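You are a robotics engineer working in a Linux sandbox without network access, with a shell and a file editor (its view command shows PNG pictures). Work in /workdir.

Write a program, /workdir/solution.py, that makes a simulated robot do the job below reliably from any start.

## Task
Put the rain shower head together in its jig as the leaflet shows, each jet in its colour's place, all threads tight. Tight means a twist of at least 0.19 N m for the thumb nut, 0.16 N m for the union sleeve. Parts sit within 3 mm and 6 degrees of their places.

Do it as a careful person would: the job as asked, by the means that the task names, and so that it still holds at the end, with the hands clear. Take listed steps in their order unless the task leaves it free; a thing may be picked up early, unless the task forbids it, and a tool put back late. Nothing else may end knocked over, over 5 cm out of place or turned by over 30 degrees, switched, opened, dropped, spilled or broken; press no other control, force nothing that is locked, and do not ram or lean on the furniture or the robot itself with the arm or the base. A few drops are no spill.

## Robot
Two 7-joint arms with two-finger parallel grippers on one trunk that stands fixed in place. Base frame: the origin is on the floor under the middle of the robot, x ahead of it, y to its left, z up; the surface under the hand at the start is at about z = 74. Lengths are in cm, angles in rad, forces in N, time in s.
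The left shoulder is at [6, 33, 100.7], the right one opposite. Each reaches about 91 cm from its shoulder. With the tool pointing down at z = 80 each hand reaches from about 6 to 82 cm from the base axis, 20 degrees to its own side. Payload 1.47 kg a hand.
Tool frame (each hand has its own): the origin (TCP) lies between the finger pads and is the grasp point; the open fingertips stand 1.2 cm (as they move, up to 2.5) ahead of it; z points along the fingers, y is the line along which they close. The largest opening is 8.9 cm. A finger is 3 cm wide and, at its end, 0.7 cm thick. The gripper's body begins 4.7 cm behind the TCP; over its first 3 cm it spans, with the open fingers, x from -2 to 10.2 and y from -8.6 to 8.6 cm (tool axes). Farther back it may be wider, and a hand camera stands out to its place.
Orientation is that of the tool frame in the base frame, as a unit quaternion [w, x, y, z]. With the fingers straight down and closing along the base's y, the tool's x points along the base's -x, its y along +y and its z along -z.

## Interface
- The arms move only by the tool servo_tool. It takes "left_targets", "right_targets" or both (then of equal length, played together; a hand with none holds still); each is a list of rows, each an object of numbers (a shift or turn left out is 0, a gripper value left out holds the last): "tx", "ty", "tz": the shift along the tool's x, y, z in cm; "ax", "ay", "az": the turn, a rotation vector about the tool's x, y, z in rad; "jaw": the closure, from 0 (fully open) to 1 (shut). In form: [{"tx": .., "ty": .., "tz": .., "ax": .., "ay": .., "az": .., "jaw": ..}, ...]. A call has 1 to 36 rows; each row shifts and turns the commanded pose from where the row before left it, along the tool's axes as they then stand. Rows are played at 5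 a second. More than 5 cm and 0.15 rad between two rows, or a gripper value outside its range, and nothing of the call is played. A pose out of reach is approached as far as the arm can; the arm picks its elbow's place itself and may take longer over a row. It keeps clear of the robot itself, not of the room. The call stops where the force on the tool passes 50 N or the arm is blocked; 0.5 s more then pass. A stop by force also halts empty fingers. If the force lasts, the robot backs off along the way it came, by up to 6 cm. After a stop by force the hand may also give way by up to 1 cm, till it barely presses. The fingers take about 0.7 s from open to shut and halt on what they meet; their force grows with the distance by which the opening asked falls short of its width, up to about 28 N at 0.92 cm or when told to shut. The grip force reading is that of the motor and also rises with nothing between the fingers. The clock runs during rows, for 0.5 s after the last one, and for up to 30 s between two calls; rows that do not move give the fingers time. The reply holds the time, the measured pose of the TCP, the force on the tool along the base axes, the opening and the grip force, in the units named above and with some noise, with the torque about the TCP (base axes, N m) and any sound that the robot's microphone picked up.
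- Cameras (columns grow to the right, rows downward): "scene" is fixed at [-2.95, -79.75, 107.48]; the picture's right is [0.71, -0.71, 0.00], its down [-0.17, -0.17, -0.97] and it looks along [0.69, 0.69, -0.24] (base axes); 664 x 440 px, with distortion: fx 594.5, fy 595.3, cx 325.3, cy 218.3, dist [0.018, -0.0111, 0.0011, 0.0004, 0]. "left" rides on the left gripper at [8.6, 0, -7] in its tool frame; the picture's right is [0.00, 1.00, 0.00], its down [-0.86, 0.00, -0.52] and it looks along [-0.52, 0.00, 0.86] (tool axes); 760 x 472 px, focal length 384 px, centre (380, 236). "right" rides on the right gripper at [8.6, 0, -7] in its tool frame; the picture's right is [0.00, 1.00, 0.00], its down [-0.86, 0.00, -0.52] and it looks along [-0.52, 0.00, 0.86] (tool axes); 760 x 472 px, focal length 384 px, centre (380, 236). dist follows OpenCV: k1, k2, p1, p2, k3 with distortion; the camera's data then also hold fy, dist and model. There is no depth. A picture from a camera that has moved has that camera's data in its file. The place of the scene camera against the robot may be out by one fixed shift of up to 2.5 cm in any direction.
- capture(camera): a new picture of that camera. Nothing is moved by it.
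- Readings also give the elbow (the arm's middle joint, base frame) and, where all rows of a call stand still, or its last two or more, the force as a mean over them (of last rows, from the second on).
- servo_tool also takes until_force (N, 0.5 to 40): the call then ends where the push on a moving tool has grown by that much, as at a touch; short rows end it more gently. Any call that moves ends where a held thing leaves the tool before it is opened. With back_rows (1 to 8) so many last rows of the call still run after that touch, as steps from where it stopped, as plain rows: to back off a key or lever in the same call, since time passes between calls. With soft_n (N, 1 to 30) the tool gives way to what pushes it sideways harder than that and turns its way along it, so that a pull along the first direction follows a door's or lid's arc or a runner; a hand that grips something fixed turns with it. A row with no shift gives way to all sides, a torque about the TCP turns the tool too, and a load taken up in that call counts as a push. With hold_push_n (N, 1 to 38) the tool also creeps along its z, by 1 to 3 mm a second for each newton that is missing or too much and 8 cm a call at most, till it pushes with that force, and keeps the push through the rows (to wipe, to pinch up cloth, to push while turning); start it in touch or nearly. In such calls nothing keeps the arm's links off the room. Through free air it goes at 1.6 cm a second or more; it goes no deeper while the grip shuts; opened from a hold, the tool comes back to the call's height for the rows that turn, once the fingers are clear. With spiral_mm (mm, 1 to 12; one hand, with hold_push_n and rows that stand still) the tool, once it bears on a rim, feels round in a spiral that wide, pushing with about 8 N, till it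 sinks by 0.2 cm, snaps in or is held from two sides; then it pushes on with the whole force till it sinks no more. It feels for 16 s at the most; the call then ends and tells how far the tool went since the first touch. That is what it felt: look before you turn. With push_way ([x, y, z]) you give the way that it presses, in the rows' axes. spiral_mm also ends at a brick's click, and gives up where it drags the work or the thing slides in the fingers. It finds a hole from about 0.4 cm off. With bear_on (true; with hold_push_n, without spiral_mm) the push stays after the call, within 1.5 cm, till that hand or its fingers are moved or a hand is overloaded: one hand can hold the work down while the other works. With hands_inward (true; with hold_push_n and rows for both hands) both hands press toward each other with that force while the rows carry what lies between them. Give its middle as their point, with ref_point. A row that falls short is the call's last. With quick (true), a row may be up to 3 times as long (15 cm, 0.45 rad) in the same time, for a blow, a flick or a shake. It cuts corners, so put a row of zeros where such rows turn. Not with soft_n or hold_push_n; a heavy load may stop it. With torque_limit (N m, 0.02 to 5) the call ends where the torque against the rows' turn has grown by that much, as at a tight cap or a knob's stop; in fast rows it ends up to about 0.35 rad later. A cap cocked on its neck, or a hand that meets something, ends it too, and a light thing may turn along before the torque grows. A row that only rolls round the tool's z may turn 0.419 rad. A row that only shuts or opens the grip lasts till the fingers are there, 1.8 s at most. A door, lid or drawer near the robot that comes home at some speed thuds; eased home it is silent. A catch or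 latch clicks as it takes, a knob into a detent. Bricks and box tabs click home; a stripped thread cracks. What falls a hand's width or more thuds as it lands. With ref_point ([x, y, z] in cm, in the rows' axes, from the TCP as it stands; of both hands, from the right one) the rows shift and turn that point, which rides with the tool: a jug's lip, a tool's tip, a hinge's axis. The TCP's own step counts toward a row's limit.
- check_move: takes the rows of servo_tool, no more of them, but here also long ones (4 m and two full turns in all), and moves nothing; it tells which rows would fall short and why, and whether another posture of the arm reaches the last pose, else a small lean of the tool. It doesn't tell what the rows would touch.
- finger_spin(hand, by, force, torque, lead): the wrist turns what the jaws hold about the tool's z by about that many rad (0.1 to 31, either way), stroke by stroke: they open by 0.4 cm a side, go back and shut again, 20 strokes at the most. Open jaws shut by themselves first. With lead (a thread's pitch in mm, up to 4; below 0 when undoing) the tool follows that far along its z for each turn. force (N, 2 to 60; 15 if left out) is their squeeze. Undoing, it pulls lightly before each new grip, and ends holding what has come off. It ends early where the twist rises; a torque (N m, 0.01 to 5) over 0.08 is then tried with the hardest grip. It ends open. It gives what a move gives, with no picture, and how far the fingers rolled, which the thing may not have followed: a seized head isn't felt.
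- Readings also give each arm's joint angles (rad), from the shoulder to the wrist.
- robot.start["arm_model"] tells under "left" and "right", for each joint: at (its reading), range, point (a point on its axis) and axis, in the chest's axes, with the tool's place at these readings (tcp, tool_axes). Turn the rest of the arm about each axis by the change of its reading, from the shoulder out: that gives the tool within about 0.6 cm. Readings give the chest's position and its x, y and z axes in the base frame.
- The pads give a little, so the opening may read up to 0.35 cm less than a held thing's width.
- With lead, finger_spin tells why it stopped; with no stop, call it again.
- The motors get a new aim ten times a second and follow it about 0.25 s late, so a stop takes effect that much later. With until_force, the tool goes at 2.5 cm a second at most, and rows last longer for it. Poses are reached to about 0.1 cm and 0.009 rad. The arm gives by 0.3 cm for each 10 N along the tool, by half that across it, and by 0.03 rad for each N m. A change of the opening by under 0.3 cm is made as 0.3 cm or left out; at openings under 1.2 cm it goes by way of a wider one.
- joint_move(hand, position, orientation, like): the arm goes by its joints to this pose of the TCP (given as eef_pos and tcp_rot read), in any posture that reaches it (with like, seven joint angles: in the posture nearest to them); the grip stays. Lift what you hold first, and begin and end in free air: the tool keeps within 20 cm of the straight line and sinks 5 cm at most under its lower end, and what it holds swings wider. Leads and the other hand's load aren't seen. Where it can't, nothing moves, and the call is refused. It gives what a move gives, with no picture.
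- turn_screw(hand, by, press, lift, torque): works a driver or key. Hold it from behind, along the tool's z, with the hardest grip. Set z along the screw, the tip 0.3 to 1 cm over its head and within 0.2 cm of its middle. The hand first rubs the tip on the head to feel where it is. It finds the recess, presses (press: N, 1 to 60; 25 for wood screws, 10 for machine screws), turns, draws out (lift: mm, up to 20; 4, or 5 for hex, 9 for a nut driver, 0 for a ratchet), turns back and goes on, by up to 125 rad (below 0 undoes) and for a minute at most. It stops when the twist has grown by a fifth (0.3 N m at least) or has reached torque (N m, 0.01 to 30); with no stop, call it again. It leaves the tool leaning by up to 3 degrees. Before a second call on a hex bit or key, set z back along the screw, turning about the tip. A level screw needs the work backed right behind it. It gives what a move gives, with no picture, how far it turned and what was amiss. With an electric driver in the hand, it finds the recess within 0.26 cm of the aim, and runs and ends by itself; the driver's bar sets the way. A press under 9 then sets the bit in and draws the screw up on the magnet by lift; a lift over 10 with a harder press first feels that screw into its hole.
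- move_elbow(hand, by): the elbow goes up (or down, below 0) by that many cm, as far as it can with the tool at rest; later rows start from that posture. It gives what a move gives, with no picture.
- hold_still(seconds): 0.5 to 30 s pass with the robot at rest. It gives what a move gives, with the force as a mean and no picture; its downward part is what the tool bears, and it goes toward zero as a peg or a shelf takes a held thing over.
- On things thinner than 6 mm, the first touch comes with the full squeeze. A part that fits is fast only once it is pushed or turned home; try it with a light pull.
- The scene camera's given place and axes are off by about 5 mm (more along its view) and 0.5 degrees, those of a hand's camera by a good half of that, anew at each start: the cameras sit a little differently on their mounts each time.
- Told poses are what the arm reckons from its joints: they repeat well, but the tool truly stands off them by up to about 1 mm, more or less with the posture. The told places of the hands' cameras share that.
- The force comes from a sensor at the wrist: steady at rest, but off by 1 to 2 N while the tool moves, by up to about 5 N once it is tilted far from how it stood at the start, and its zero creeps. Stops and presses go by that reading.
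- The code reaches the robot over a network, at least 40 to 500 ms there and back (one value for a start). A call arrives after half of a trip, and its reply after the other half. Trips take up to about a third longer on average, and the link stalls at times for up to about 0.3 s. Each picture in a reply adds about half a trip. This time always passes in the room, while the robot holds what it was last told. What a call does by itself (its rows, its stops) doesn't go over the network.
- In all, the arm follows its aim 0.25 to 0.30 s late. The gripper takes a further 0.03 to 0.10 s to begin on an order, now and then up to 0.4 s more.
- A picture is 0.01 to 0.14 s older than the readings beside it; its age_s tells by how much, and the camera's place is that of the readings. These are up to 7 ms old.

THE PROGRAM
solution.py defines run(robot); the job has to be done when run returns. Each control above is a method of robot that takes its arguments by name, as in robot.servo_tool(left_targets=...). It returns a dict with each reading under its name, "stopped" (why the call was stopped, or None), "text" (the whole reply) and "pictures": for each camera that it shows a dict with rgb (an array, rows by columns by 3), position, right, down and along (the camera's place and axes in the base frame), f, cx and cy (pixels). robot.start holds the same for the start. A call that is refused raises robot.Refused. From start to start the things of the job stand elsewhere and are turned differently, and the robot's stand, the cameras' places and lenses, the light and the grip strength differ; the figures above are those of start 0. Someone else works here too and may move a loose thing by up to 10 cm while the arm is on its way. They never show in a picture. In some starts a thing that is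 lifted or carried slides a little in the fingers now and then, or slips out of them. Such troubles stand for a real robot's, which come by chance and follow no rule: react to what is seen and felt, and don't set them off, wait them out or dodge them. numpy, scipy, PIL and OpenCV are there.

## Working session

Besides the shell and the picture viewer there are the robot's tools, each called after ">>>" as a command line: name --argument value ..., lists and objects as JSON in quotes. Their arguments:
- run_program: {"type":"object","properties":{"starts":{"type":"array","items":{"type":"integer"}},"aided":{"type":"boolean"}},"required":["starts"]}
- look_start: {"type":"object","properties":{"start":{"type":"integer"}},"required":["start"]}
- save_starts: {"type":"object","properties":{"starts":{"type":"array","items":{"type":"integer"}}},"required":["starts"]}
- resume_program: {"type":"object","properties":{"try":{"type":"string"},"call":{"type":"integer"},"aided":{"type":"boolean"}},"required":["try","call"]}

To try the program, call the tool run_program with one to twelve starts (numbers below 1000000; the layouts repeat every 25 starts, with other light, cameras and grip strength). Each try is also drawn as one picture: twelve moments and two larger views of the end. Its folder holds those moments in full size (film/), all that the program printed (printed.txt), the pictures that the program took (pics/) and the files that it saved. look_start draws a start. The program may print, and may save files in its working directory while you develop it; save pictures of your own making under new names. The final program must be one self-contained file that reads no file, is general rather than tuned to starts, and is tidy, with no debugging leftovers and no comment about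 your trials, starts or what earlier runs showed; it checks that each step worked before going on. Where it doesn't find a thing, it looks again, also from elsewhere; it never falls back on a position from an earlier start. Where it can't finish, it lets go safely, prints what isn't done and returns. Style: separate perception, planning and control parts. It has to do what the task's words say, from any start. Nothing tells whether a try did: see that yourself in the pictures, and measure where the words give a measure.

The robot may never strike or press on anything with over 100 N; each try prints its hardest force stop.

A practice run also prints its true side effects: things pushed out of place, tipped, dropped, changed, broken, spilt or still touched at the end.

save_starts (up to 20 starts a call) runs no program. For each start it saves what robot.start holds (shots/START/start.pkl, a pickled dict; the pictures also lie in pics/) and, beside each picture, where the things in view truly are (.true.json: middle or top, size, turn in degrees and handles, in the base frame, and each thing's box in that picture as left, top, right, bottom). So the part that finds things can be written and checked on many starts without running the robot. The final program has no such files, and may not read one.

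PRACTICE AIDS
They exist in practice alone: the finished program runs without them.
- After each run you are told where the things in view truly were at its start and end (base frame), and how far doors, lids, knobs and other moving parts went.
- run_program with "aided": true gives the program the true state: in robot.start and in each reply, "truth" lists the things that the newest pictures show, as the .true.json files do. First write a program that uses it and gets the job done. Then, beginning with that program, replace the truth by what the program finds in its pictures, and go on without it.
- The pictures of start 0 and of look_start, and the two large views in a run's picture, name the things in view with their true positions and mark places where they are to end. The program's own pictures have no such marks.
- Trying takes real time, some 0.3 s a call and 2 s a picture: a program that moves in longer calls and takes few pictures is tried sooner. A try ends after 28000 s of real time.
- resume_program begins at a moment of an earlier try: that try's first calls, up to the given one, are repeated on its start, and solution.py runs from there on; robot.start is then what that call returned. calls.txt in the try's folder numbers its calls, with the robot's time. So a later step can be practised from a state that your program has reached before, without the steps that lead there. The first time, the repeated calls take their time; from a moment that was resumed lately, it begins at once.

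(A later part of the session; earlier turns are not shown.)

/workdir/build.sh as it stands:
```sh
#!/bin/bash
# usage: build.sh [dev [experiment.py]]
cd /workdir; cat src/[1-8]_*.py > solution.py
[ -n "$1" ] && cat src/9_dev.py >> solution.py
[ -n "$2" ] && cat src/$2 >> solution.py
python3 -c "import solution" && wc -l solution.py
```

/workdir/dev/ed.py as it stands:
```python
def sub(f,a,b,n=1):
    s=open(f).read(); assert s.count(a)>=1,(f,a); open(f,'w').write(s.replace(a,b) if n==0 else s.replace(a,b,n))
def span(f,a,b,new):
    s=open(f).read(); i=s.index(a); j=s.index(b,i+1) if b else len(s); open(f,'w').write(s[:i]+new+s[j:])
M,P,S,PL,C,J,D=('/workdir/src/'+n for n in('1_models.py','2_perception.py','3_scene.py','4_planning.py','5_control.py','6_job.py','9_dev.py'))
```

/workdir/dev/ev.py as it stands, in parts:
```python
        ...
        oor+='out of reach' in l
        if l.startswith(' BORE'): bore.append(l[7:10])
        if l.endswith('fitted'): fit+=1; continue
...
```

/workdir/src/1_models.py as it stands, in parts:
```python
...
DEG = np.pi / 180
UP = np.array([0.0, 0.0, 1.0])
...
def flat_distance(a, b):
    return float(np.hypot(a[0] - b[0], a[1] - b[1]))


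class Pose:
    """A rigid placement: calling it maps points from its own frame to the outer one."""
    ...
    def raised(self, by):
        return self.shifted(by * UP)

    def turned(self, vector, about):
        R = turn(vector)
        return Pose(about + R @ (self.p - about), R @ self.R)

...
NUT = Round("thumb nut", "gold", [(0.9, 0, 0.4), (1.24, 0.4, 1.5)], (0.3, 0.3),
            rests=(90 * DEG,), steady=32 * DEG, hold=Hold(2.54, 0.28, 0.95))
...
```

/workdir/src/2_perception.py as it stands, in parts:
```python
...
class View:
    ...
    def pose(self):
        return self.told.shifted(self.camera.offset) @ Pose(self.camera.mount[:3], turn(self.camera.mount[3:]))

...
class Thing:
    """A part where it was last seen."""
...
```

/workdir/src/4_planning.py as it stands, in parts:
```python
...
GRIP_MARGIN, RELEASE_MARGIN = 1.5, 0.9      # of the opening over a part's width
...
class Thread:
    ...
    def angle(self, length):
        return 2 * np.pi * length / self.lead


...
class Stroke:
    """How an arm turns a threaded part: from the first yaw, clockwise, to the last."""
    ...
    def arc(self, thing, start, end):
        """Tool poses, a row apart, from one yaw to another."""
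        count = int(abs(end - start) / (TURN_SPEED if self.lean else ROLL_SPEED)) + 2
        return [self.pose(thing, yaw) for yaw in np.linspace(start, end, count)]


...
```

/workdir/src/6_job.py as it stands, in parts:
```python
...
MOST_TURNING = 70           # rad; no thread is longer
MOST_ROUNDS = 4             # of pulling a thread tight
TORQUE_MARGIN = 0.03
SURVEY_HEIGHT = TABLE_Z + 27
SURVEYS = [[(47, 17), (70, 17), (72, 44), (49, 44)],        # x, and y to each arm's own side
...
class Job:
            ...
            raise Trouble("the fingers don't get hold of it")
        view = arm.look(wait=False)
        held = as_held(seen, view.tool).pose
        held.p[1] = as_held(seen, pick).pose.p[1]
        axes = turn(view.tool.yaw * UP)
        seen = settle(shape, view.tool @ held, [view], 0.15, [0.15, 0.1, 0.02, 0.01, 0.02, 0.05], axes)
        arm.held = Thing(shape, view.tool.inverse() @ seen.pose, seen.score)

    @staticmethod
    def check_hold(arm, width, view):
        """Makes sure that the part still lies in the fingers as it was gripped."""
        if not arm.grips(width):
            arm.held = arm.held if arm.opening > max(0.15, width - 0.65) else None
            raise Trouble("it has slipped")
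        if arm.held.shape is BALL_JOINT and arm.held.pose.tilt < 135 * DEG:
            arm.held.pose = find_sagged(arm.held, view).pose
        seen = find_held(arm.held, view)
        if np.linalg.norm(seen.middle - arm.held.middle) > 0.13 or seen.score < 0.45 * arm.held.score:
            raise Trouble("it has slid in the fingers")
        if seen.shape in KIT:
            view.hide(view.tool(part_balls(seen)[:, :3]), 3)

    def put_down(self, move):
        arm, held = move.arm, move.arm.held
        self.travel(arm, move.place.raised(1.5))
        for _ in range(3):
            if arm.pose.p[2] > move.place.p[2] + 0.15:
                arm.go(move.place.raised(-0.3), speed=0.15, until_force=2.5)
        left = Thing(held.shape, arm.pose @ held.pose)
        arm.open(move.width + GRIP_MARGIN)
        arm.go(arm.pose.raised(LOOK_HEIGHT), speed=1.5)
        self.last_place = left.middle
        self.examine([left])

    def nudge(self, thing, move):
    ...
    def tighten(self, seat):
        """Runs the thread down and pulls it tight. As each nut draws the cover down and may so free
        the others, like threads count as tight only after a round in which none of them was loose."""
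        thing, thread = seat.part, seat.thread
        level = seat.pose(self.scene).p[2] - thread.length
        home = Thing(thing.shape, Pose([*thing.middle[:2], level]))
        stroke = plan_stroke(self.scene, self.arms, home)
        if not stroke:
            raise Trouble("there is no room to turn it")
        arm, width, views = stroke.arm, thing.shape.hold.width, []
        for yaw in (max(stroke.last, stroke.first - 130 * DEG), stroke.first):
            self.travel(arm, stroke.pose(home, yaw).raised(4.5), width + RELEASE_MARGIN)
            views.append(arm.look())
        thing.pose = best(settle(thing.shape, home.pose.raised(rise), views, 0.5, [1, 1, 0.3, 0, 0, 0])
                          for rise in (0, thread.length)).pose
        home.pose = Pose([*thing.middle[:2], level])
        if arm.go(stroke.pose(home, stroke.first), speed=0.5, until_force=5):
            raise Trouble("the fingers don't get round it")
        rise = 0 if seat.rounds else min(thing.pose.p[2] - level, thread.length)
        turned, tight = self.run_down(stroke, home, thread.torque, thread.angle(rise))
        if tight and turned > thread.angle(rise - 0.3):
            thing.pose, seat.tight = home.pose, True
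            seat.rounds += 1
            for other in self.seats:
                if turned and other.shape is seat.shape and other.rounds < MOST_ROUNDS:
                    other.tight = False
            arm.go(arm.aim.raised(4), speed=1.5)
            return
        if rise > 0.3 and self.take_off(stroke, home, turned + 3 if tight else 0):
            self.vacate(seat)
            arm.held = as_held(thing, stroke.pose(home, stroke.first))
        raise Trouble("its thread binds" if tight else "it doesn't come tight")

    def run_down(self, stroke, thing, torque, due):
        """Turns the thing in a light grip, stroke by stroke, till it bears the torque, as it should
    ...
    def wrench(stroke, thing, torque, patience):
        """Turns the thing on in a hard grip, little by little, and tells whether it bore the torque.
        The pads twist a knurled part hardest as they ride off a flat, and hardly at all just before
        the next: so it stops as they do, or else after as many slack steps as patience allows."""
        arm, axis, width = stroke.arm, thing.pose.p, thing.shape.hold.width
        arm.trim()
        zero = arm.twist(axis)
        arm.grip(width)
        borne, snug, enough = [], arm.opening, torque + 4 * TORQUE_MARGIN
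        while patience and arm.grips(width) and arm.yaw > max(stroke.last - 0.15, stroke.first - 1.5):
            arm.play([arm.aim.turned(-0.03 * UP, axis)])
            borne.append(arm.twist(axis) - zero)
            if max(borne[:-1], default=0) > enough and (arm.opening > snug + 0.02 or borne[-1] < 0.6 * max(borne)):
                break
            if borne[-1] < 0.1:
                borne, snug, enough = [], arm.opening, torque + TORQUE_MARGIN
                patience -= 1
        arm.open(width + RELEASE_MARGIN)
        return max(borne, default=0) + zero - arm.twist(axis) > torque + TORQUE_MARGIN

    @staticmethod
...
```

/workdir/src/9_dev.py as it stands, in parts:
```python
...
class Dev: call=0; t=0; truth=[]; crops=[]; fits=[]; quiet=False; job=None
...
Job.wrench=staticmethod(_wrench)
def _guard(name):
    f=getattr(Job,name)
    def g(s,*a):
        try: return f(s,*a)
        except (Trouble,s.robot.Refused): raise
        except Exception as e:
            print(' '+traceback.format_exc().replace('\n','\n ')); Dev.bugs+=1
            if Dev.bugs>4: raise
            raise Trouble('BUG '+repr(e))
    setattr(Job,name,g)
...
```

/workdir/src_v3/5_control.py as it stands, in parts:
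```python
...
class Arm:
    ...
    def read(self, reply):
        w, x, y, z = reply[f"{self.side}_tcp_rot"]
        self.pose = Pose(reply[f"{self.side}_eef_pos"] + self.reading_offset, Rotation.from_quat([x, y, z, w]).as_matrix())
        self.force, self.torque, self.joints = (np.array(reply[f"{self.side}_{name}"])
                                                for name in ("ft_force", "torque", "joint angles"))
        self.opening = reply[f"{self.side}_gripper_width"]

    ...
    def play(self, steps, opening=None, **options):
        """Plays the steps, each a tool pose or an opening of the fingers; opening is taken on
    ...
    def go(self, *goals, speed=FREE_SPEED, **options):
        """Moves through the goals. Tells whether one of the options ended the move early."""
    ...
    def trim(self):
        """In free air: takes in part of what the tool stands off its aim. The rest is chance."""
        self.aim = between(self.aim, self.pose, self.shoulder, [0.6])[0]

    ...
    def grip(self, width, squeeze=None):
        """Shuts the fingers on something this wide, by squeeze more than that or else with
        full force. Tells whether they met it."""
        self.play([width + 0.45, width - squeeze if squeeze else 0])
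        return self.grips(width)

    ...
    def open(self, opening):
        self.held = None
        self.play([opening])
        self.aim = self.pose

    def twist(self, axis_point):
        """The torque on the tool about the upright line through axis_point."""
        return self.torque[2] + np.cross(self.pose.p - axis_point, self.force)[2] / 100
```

```bash
cd /workdir; grep -n "#89[0-9] " runs/024_start107/log.txt | cut -c1-120; cat > src/x5.py <<'E'
def _jr(s):
    arm=s.arms[1]
    def truth(p):
        arm.robot.capture(camera='left')
        T=[t for t in Dev.truth if t['name']=='thumb nut' and flat_distance(t['centre'],p)<1]
        return T[0]['yaw'] if T else None
    for p,lean,yaw in (([68.0,0.8,76.9],12,10),([68.0,13.4,76.9],0,60)):
        th=Thing(NUT,Pose(p)); ax=th.pose.p; st=Stroke(0,arm,lean*DEG,yaw*DEG,yaw*DEG); P=st.pose(th,yaw*DEG).raised(0.1)
        arm.open(3.5); arm.go(arm.pose.raised(85-arm.pose.p[2]),P.raised(5),speed=2); arm.go(P,speed=0.5,until_force=5); arm.trim()
        best_=[]
        for d in range(0,45,9):
            arm.go(P.turned(d*DEG*UP,ax)); arm.play([2.9,2.1]); best_.append((arm.opening,d)); arm.play([3.4])
        print('SCAN',best_,truth(p))
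        arm.go(P.turned(min(best_)[1]*DEG*UP,ax)); arm.trim(); z=arm.twist(ax); arm.grip(2.54)
        def sweep(step,n,limit,every=2):
            out=[]
            for k in range(n):
                arm.play([arm.aim.turned(step*UP,ax)]); tq=arm.twist(ax)-z; last=abs(tq)>limit or k==n-1
                out.append(f'{tq*100:.0f}/{arm.opening*100%100:.0f}'+(f'@{truth(p)}' if k%every==0 or last else ''))
                if last: break
            print('SWEEP',step,' '.join(out))
        sweep(-0.02,20,0.3)
        for back in (12,25,45):
            sweep(0.02,back,0.5); sweep(-0.02,back+40,0.3)
        arm.open(3.5); print('END',truth(p))
    arm.go(arm.pose.raised(8))
Job.run=_jr; Job.let_go=lambda s:None
E
./build.sh dev x5.py
```

```text
1004:  #890 1488.1 tighten/wrench l n1  [68.03 13.61 79.97] [113   0] F [ 0.1 -0.2  0.1] Tz 0.21 w 2.31 27.7 J [ 0.6  0.
1005:  #891 1489.0 tighten/wrench l n1  [68.04 13.60 79.96] [111   0] F [-0.6 -0.4  0.9] Tz 0.35 w 2.31 27.9 J [ 0.5  0.
1006:  #892 1489.8 tighten/wrench l n1  [68.04 13.60 79.96] [110   0] F [ 0.6 -0.7  0.1] Tz 0.47 w 2.34 28.1 J [ 0.5  0.
1007:  #893 1490.9 tighten/wrench l n1  [68.03 13.60 79.95] [109   0] F [-0.1 -0.3  0. ] Tz 0.01 w 3.43 0.0 J [ 0.5  0.8
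1010:  #894 1492.6 tighten l n5  [68.06 13.63 83.95] [109   0] F [-0.1 -0.3 -0.1] Tz 0.01 w 3.43 0.0 J [ 0.5  0.8 -0.3  
1013:  #895 1497.9 pick/travel l n22  [47.54 -7.19 82.24] [-45   0] F [ 0.  -0.3 -0.1] Tz 0.02 w 3.95 0.1 J [ 0.6  0.5  
1014:  #896 1498.8 pick l n1  [47.56 -7.18 82.27] [-45   0] F [ 0.  -0.4 -0.1] Tz 0.02 w 3.95 0.1 J [ 0.6  0.5  0.2  1.8
1015: SEE #897 pick inhand[0.11 0.05 7.50] flow limiter [47.64 -7.18 73.98] tilt 0.0 yaw -0.0 score 0.82 d [0.00 0.00 -0
1016:  #898 1501.8 pick l n11 {'until_force': 5} [47.59 -7.10 78.03] [-45   0] F [-0.1 -0.4 -0.1] Tz 0.02 w 3.95 0.0 J [
1017:  #899 1503.3 pick l n4 {'until_force': 5} [47.67 -7.17 77.21] [-45   0] F [ 0.  -0.5 -0.1] Tz 0.03 w 3.95 0.2 J [ 
2132 solution.py
```

```bash
cd /workdir; ls runs | tail -4; tail -28 solution.py | head -8
```

```text
024_start141
024_start166
024_start172
024_start191
Dev.bugs=0; _guard('bring'); _guard('tighten')
def _jr(s):
    arm=s.arms[1]
    def truth(p):
        arm.robot.capture(camera='left')
        T=[t for t in Dev.truth if t['name']=='thumb nut' and flat_distance(t['centre'],p)<1]
        return T[0]['yaw'] if T else None
    for p,lean,yaw in (([68.0,0.8,76.9],12,10),([68.0,13.4,76.9],0,60)):
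```

>>> resume_program --try "024_start107" --call 894 --aided true

```text
start 107: the program ran to its end; ended at 1835 s after 490 calls; force stops 0; side effects: none; picture: runs/025_start107/film.png
truly, at the start (base frame, cm): rain jet middle [45.2, 27.0, 75.0], turned -144.0 degrees; mist jet middle [51.6, 40.8, 75.0], turned 87.0 degrees; rain jet middle [49.5, -27.8, 75.0], turned -142.0 degrees; mist jet middle [43.6, 39.6, 75.0], turned -12.0 degrees; massage jet middle [50.1, 5.0, 75.0], turned 22.0 degrees; mist jet middle [38.2, 40.1, 75.0], turned 158.0 degrees; rain jet middle [45.5, 34.4, 75.0], turned 93.0 degrees; mist jet middle [43.8, 10.8, 75.0], turned -86.0 degrees; rain jet middle [56.2, 18.1, 75.0], turned 103.0 degrees; seal frame middle [62.6, -18.1, 74.8], turned 16.0 degrees; back cover middle [65.4, 39.3, 75.9], turned -171.0 degrees; flow limiter middle [47.6, -7.3, 74.8], turned 24.0 degrees; ball joint middle [55.9, -5.2, 76.3], turned -30.0 degrees; inlet filter middle [44.1, -23.2, 75.0], turned 139.0 degrees; thumb nut middle [43.9, 20.5, 74.8], turned 3.0 degrees; thumb nut middle [44.1, -38.9, 74.8], turned 26.0 degrees
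truly, at the end (base frame, cm): back cover middle [61.7, 7.1, 77.4], turned -180.0 degrees; flow limiter middle [47.6, -7.3, 74.8], turned 24.0 degrees; ball joint middle [55.9, -5.2, 76.3], turned -30.0 degrees; inlet filter middle [44.1, -23.2, 75.0], turned 139.0 degrees; thumb nut middle [68.0, 13.4, 77.6], turned -132.0 degrees; thumb nut middle [68.1, 0.8, 77.6], turned -81.0 degrees; thumb nut middle [55.4, 13.3, 77.6], turned 37.0 degrees; thumb nut middle [55.5, 0.7, 77.6], turned 179.0 degrees; union sleeve middle [74.7, -34.1, 75.8], turned 79.0 degrees; shower face middle [61.7, 7.1, 76.1], turned -90.0 degrees; fittings block middle [60.8, -34.0, 74.8], turned -90.0 degrees; shower head leaflet middle [90.4, -2.5, 87.3], turned -87.0 degrees
left 19 real 1041
```

```bash
cd /workdir; grep -v "^  #" runs/025_start107/log.txt | cut -c1-900
```

```text
SCAN [(2.48, 0), (2.45, 9), (2.34, 18), (2.42, 27), (2.48, 36)] -82.0
SWEEP -0.02 41/31@-83.0
SWEEP 0.02 -3/31@-83.0 -18/31 -28/31@-83.0 -29/31 -31/31@-83.0 -39/34 -39/34@-82.0 -45/34 -37/42@-82.0 -35/42 -32/42@-82.0 -28/45@-82.0
SWEEP -0.02 -9/42@-82.0 1/42 -2/42@-82.0 -6/34 -6/34@-82.0 -8/34 -1/31@-82.0 11/31 24/31@-82.0 33/31@-82.0
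SWEEP 0.02 -4/31@-82.0 -26/31 -31/31@-82.0 -42/31 -42/34@-81.0 -43/34 -24/42@-81.0 -33/42 -33/42@-81.0 -37/45 -2/45@-80.0 -3/45 -3/45@-77.0 -2/45 -2/45@-75.0 -3/45 -2/45@-73.0 -2/45 -3/45@-71.0 -2/45 -2/45@-68.0 -2/42 -2/42@-66.0 -4/42 -2/42@-63.0
SWEEP -0.02 -1/42@-63.0 -0/42 -3/31@-60.0 1/31 3/31@-62.0 2/31 2/31@-64.0 3/31 1/31@-66.0 2/31 2/31@-69.0 3/31 -0/31@-71.0 2/31 2/31@-73.0 2/31 1/31@-75.0 0/31 2/31@-77.0 1/31 1/31@-79.0 2/31 10/31@-81.0 24/31 28/31@-82.0 41/31@-82.0
SWEEP 0.02 1/31@-82.0 -7/31 -23/31@-82.0 -5/31 -2/31@-80.0 -2/31 -1/31@-78.0 -2/31 -1/31@-75.0 0/31 -1/31@-73.0 -1/31 -1/31@-71.0 -0/31 -2/31@-69.0 -2/31 -1/31@-66.0 -0/31 -2/31@-64.0 -2/31 -2/31@-62.0 -1/31 -1/31@-59.0 -1/31 -2/31@-57.0 -1/31 -1/31@-54.0 -1/31 -1/31@-52.0 -1/31 -1/31@-50.0 -1/31 -1/31@-47.0 -1/31 -2/31@-46.0 -3/31 -1/31@-43.0 -2/31 -2/31@-41.0 -1/31 -3/31@-39.0 -2/31 -2/31@-36.0 -2/31 -0/31@-34.0
SWEEP -0.02 3/31@-35.0 2/31 3/31@-37.0 4/31 4/31@-39.0 4/31 3/31@-42.0 5/31 3/31@-44.0 4/31 3/31@-46.0 4/31 3/31@-48.0 4/31 4/31@-50.0 4/31 4/31@-53.0 3/31 2/31@-55.0 4/31 3/31@-57.0 4/31 4/31@-60.0 4/31 3/31@-62.0 3/31 3/31@-64.0 4/31 4/31@-66.0 2/31 3/31@-69.0 3/31 3/31@-71.0 2/31 3/31@-73.0 3/31 2/31@-75.0 3/31 1/31@-78.0 2/31 3/31@-80.0 2/31 23/31@-82.0 33/31@-82.0
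END -82.0
SCAN [(2.42, 0), (2.31, 9), (2.45, 18), (2.48, 27), (2.48, 36)] -135.0
SWEEP -0.02 19/31@-135.0 26/31 29/31@-135.0 37/31@-136.0
SWEEP 0.02 -9/31@-135.0 -8/31 -25/31@-135.0 -27/31 -38/31@-135.0 -41/34 -40/34@-135.0 -40/34 -40/42@-135.0 -30/42 -36/42@-135.0 -35/45@-135.0
SWEEP -0.02 3/45@-134.0 -2/42 -2/42@-134.0 -10/42 -6/34@-134.0 -9/34 1/31@-134.0 12/31 24/31@-134.0 32/31@-134.0
SWEEP 0.02 -19/31@-134.0 -29/31 -37/31@-134.0 -45/31 -46/34@-134.0 -33/34 -34/42@-134.0 -32/42 -33/42@-134.0 -36/42 -37/45@-134.0 -34/45 -25/45@-133.0 -32/45 -20/48@-133.0 -24/48 -26/48@-133.0 -18/48 -19/48@-133.0 -18/48 -8/48@-133.0 -18/48 -15/48@-133.0 -15/48 -15/48@-133.0
SWEEP -0.02 19/48@-133.0 21/48 4/48@-133.0 17/48 15/48@-133.0 17/48 13/48@-133.0 14/48 7/48@-133.0 9/48 8/48@-133.0 5/45 7/45@-133.0 -0/45 1/45@-133.0 1/42 -0/42@-133.0 -5/42 -7/34@-133.0 -11/34 5/31@-133.0 13/31 24/31@-133.0 32/31@-133.0
SWEEP 0.02 -12/31@-133.0 -19/31 -34/31@-133.0 -42/31 -36/34@-133.0 -37/34 -41/42@-133.0 -34/42 -30/42@-133.0 -26/42 -33/45@-132.0 -35/45 -31/45@-132.0 -31/45 -30/48@-132.0 -27/48 -23/48@-132.0 -24/48 -19/48@-132.0 -22/48 -21/48@-132.0 -21/48 -16/48@-132.0 -17/48 -15/48@-132.0 -16/48 -7/48@-132.0 -10/48 -5/48@-132.0 -4/48 -7/45@-132.0 -2/45 -1/45@-132.0 2/45 5/42@-132.0 13/42 3/42@-132.0 9/34 6/34@-132.0 -5/31 -14/31@-132.0 -24/31 -32/31@-132.0 -39/31 -36/34@-132.0
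SWEEP -0.02 3/34@-132.0 8/31 17/31@-132.0 29/31 31/31@-132.0
END -132.0
real 1041.5598640441895 cpu 5.390449831
```

```bash
cd /workdir; cp -r src src_v4; python3 - <<'E'
exec(open('/workdir/dev/ed.py').read())
sub(J,'''        """Runs the thread down and pulls it tight. As each nut draws the cover down and may so free
        the others, like threads count as tight only after a round in which none of them was loose."""''',
'''        """Runs the thread down and pulls it tight. A nut may snag on the cover till the others draw
        that down, so like threads count as tight only after a round in which none of them was loose."""''')
sub(J,'''        turned, tight = self.run_down(stroke, home, thread.torque, thread.angle(rise))
''','''        was_fast = seat.rounds and self.is_fast(stroke, home)
        turned, tight = self.run_down(stroke, home, thread.torque, thread.angle(rise))
''')
sub(J,'''                if turned and other.shape is seat.shape and other.rounds < MOST_ROUNDS:''','''                if (turned or not was_fast) and other.shape is seat.shape and other.rounds < MOST_ROUNDS:''')
sub(J,'''            if max(borne[:-1], default=0) > enough and (arm.opening > snug + 0.02 or borne[-1] < 0.6 * max(borne)):
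                break
            if borne[-1] < 0.1:
                borne, snug, enough = [], arm.opening, torque + TORQUE_MARGIN
                patience -= 1
''','''            if borne[-1] < 0.1:
                borne, snug, enough = [], arm.opening, torque + TORQUE_MARGIN
                patience -= 1
            elif max(borne[:-1], default=0) > enough and (arm.opening > snug + 0.02 or borne[-1] < 0.6 * max(borne)):
                break
''')
sub(J,'''    @staticmethod
    def take_off(''','''    @staticmethod
    def is_fast(stroke, thing):
        """Whether the thing withstands a light twist backward, as one that has only snagged doesn't."""
        arm, axis, width = stroke.arm, thing.pose.p, thing.shape.hold.width
        arm.play(stroke.arc(thing, arm.yaw, stroke.first - 0.5))
        arm.trim()
        zero, fast = arm.twist(axis), False
        arm.grip(width)
        for _ in range(32):
            arm.play([arm.aim.turned(0.02 * UP, axis)])
            fast = zero - arm.twist(axis) > BACK_TWIST
            if fast:
                break
        arm.open(width + RELEASE_MARGIN)
        arm.play(stroke.arc(thing, arm.yaw, stroke.first))
        return fast

    @staticmethod
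    def take_off(''')
sub(J,'''MOST_ROUNDS = 4             # of pulling a thread tight
TORQUE_MARGIN = 0.03
''','''MOST_ROUNDS = 6             # of pulling a thread tight
TORQUE_MARGIN = 0.03        # over the torque from which a thread is tight
BACK_TWIST = 0.14           # that a tight thread withstands
''')
sub(D,'''def _guard(name):''','''_if=Job.is_fast
def _is_fast(*a):
    Dev.tw=[]; r=_if(*a); z=Dev.tw[0][0]
    print(' BACK',r,' '.join(f'{(z-v)*100:.0f}/{w*100%100:.0f}' for v,w in Dev.tw[1:])); return r
Job.is_fast=staticmethod(_is_fast)
def _guard(name):''')
E
sed -i "s/        if l.startswith(' BORE'): bore.append(l\[7:10\])/        if l.startswith(' BORE') and float(l[6:10])>0.1: bore.append(l[7:10])\n        if l.startswith(' BACK'): bore.append('ok' if 'True' in l else 'LOOSE')/" dev/ev.py; grep -n BACK dev/ev.py
grep -h "BORE" runs/024_start141/log.txt runs/024_start191/log.txt | awk '$2>0.1' | cut -c1-260
```

```text
9:        if l.startswith(' BACK'): bore.append('ok' if 'True' in l else 'LOOSE')
 BORE 0.21 False 3/44 9/32 15/32 3/32 8/32 2/32 9/32 11/32 10/32 8/32 23/32 15/32 4/32 6/32 7/32 21/32 7/32 12/32 8/32
 BORE 0.27 True 0/47 14/48 11/48 6/48 5/48 8/48 2/48 1/43 0/43 -3/40 -4/40 -9/37 -7/37 -0/32 2/32 16/32 22/37 27/37
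 BORE 0.32 True 1/44 5/48 3/48 5/43 2/43 -0/43 -3/40 -7/40 -9/37 -9/32 8/32 22/32 30/37 32/37
 BORE 0.35 True 0/47 21/32 35/37 30/37
 BORE 0.31 True 0/47 2/40 -4/40 -13/37 -3/32 17/32 28/32 31/37
 BORE 0.31 True -2/44 3/48 15/48 13/48 8/48 5/48 1/48 2/48 4/43 -5/43 -16/40 -3/40 -10/37 -9/37 1/32 -1/32 28/32 31/37
 BORE 0.30 True -1/47 4/48 -1/48 -6/43 1/43 -2/43 -5/40 -5/40 -9/37 -1/32 10/32 23/32 30/37
 BORE 0.34 True 1/44 29/32 27/37 34/37 27/40
 BORE 0.31 True 1/39 -4/40 -6/40 -15/37 1/32 12/32 23/32 31/37
 BORE 0.42 True 1/35 25/47 23/47 24/47 18/47 16/47 14/47 12/44 8/44 3/44 4/39 24/39 26/39 26/36 26/36 31/36 30/36 32/36 32/36 37/36 42/39 39/44
 BORE 0.42 True -1/35 25/36 42/39 40/39 41/44
 BORE 0.20 False -3/41 3/33 20/33 19/33 14/33 17/33 7/33
 BORE 0.28 True -3/43 -12/40 -12/35 -7/33 12/33 21/33 28/35 9/35
 BORE 0.41 True -2/41 41/35 36/40
 BORE 0.34 True -1/41 34/45 32/45
 BORE 0.40 True 4/48 -2/40 -4/35 -6/35 9/33 28/33 32/33 39/35 40/35 38/40
 BORE 0.40 True 1/48 -13/35 -7/33 6/33 14/33 32/33 40/35 35/35 37/40
 BORE 0.37 True -0/41 7/35 7/35 13/35 31/35 37/35 22/35
 BORE 0.33 True -1/48 2/40 33/40 31/45
 BORE 0.38 True 1/43 -6/40 -6/35 -8/35 6/33 19/33 33/33 37/35 38/35 31/40
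 BORE 0.37 True 1/41 -6/35 -2/33 7/33 23/33 34/33 37/35 29/40
 BORE 0.49 True -1/37 25/48 23/48 19/48 16/48 13/48 10/43 3/43 -3/41 18/41 35/36 49/41 47/41 47/43 37/43 34/48
 BORE 0.49 True 1/39 27/48 23/48 14/48 16/48 13/48 9/43 2/43 1/41 18/41 37/36 49/41 45/41 43/43 40/43 33/48
```

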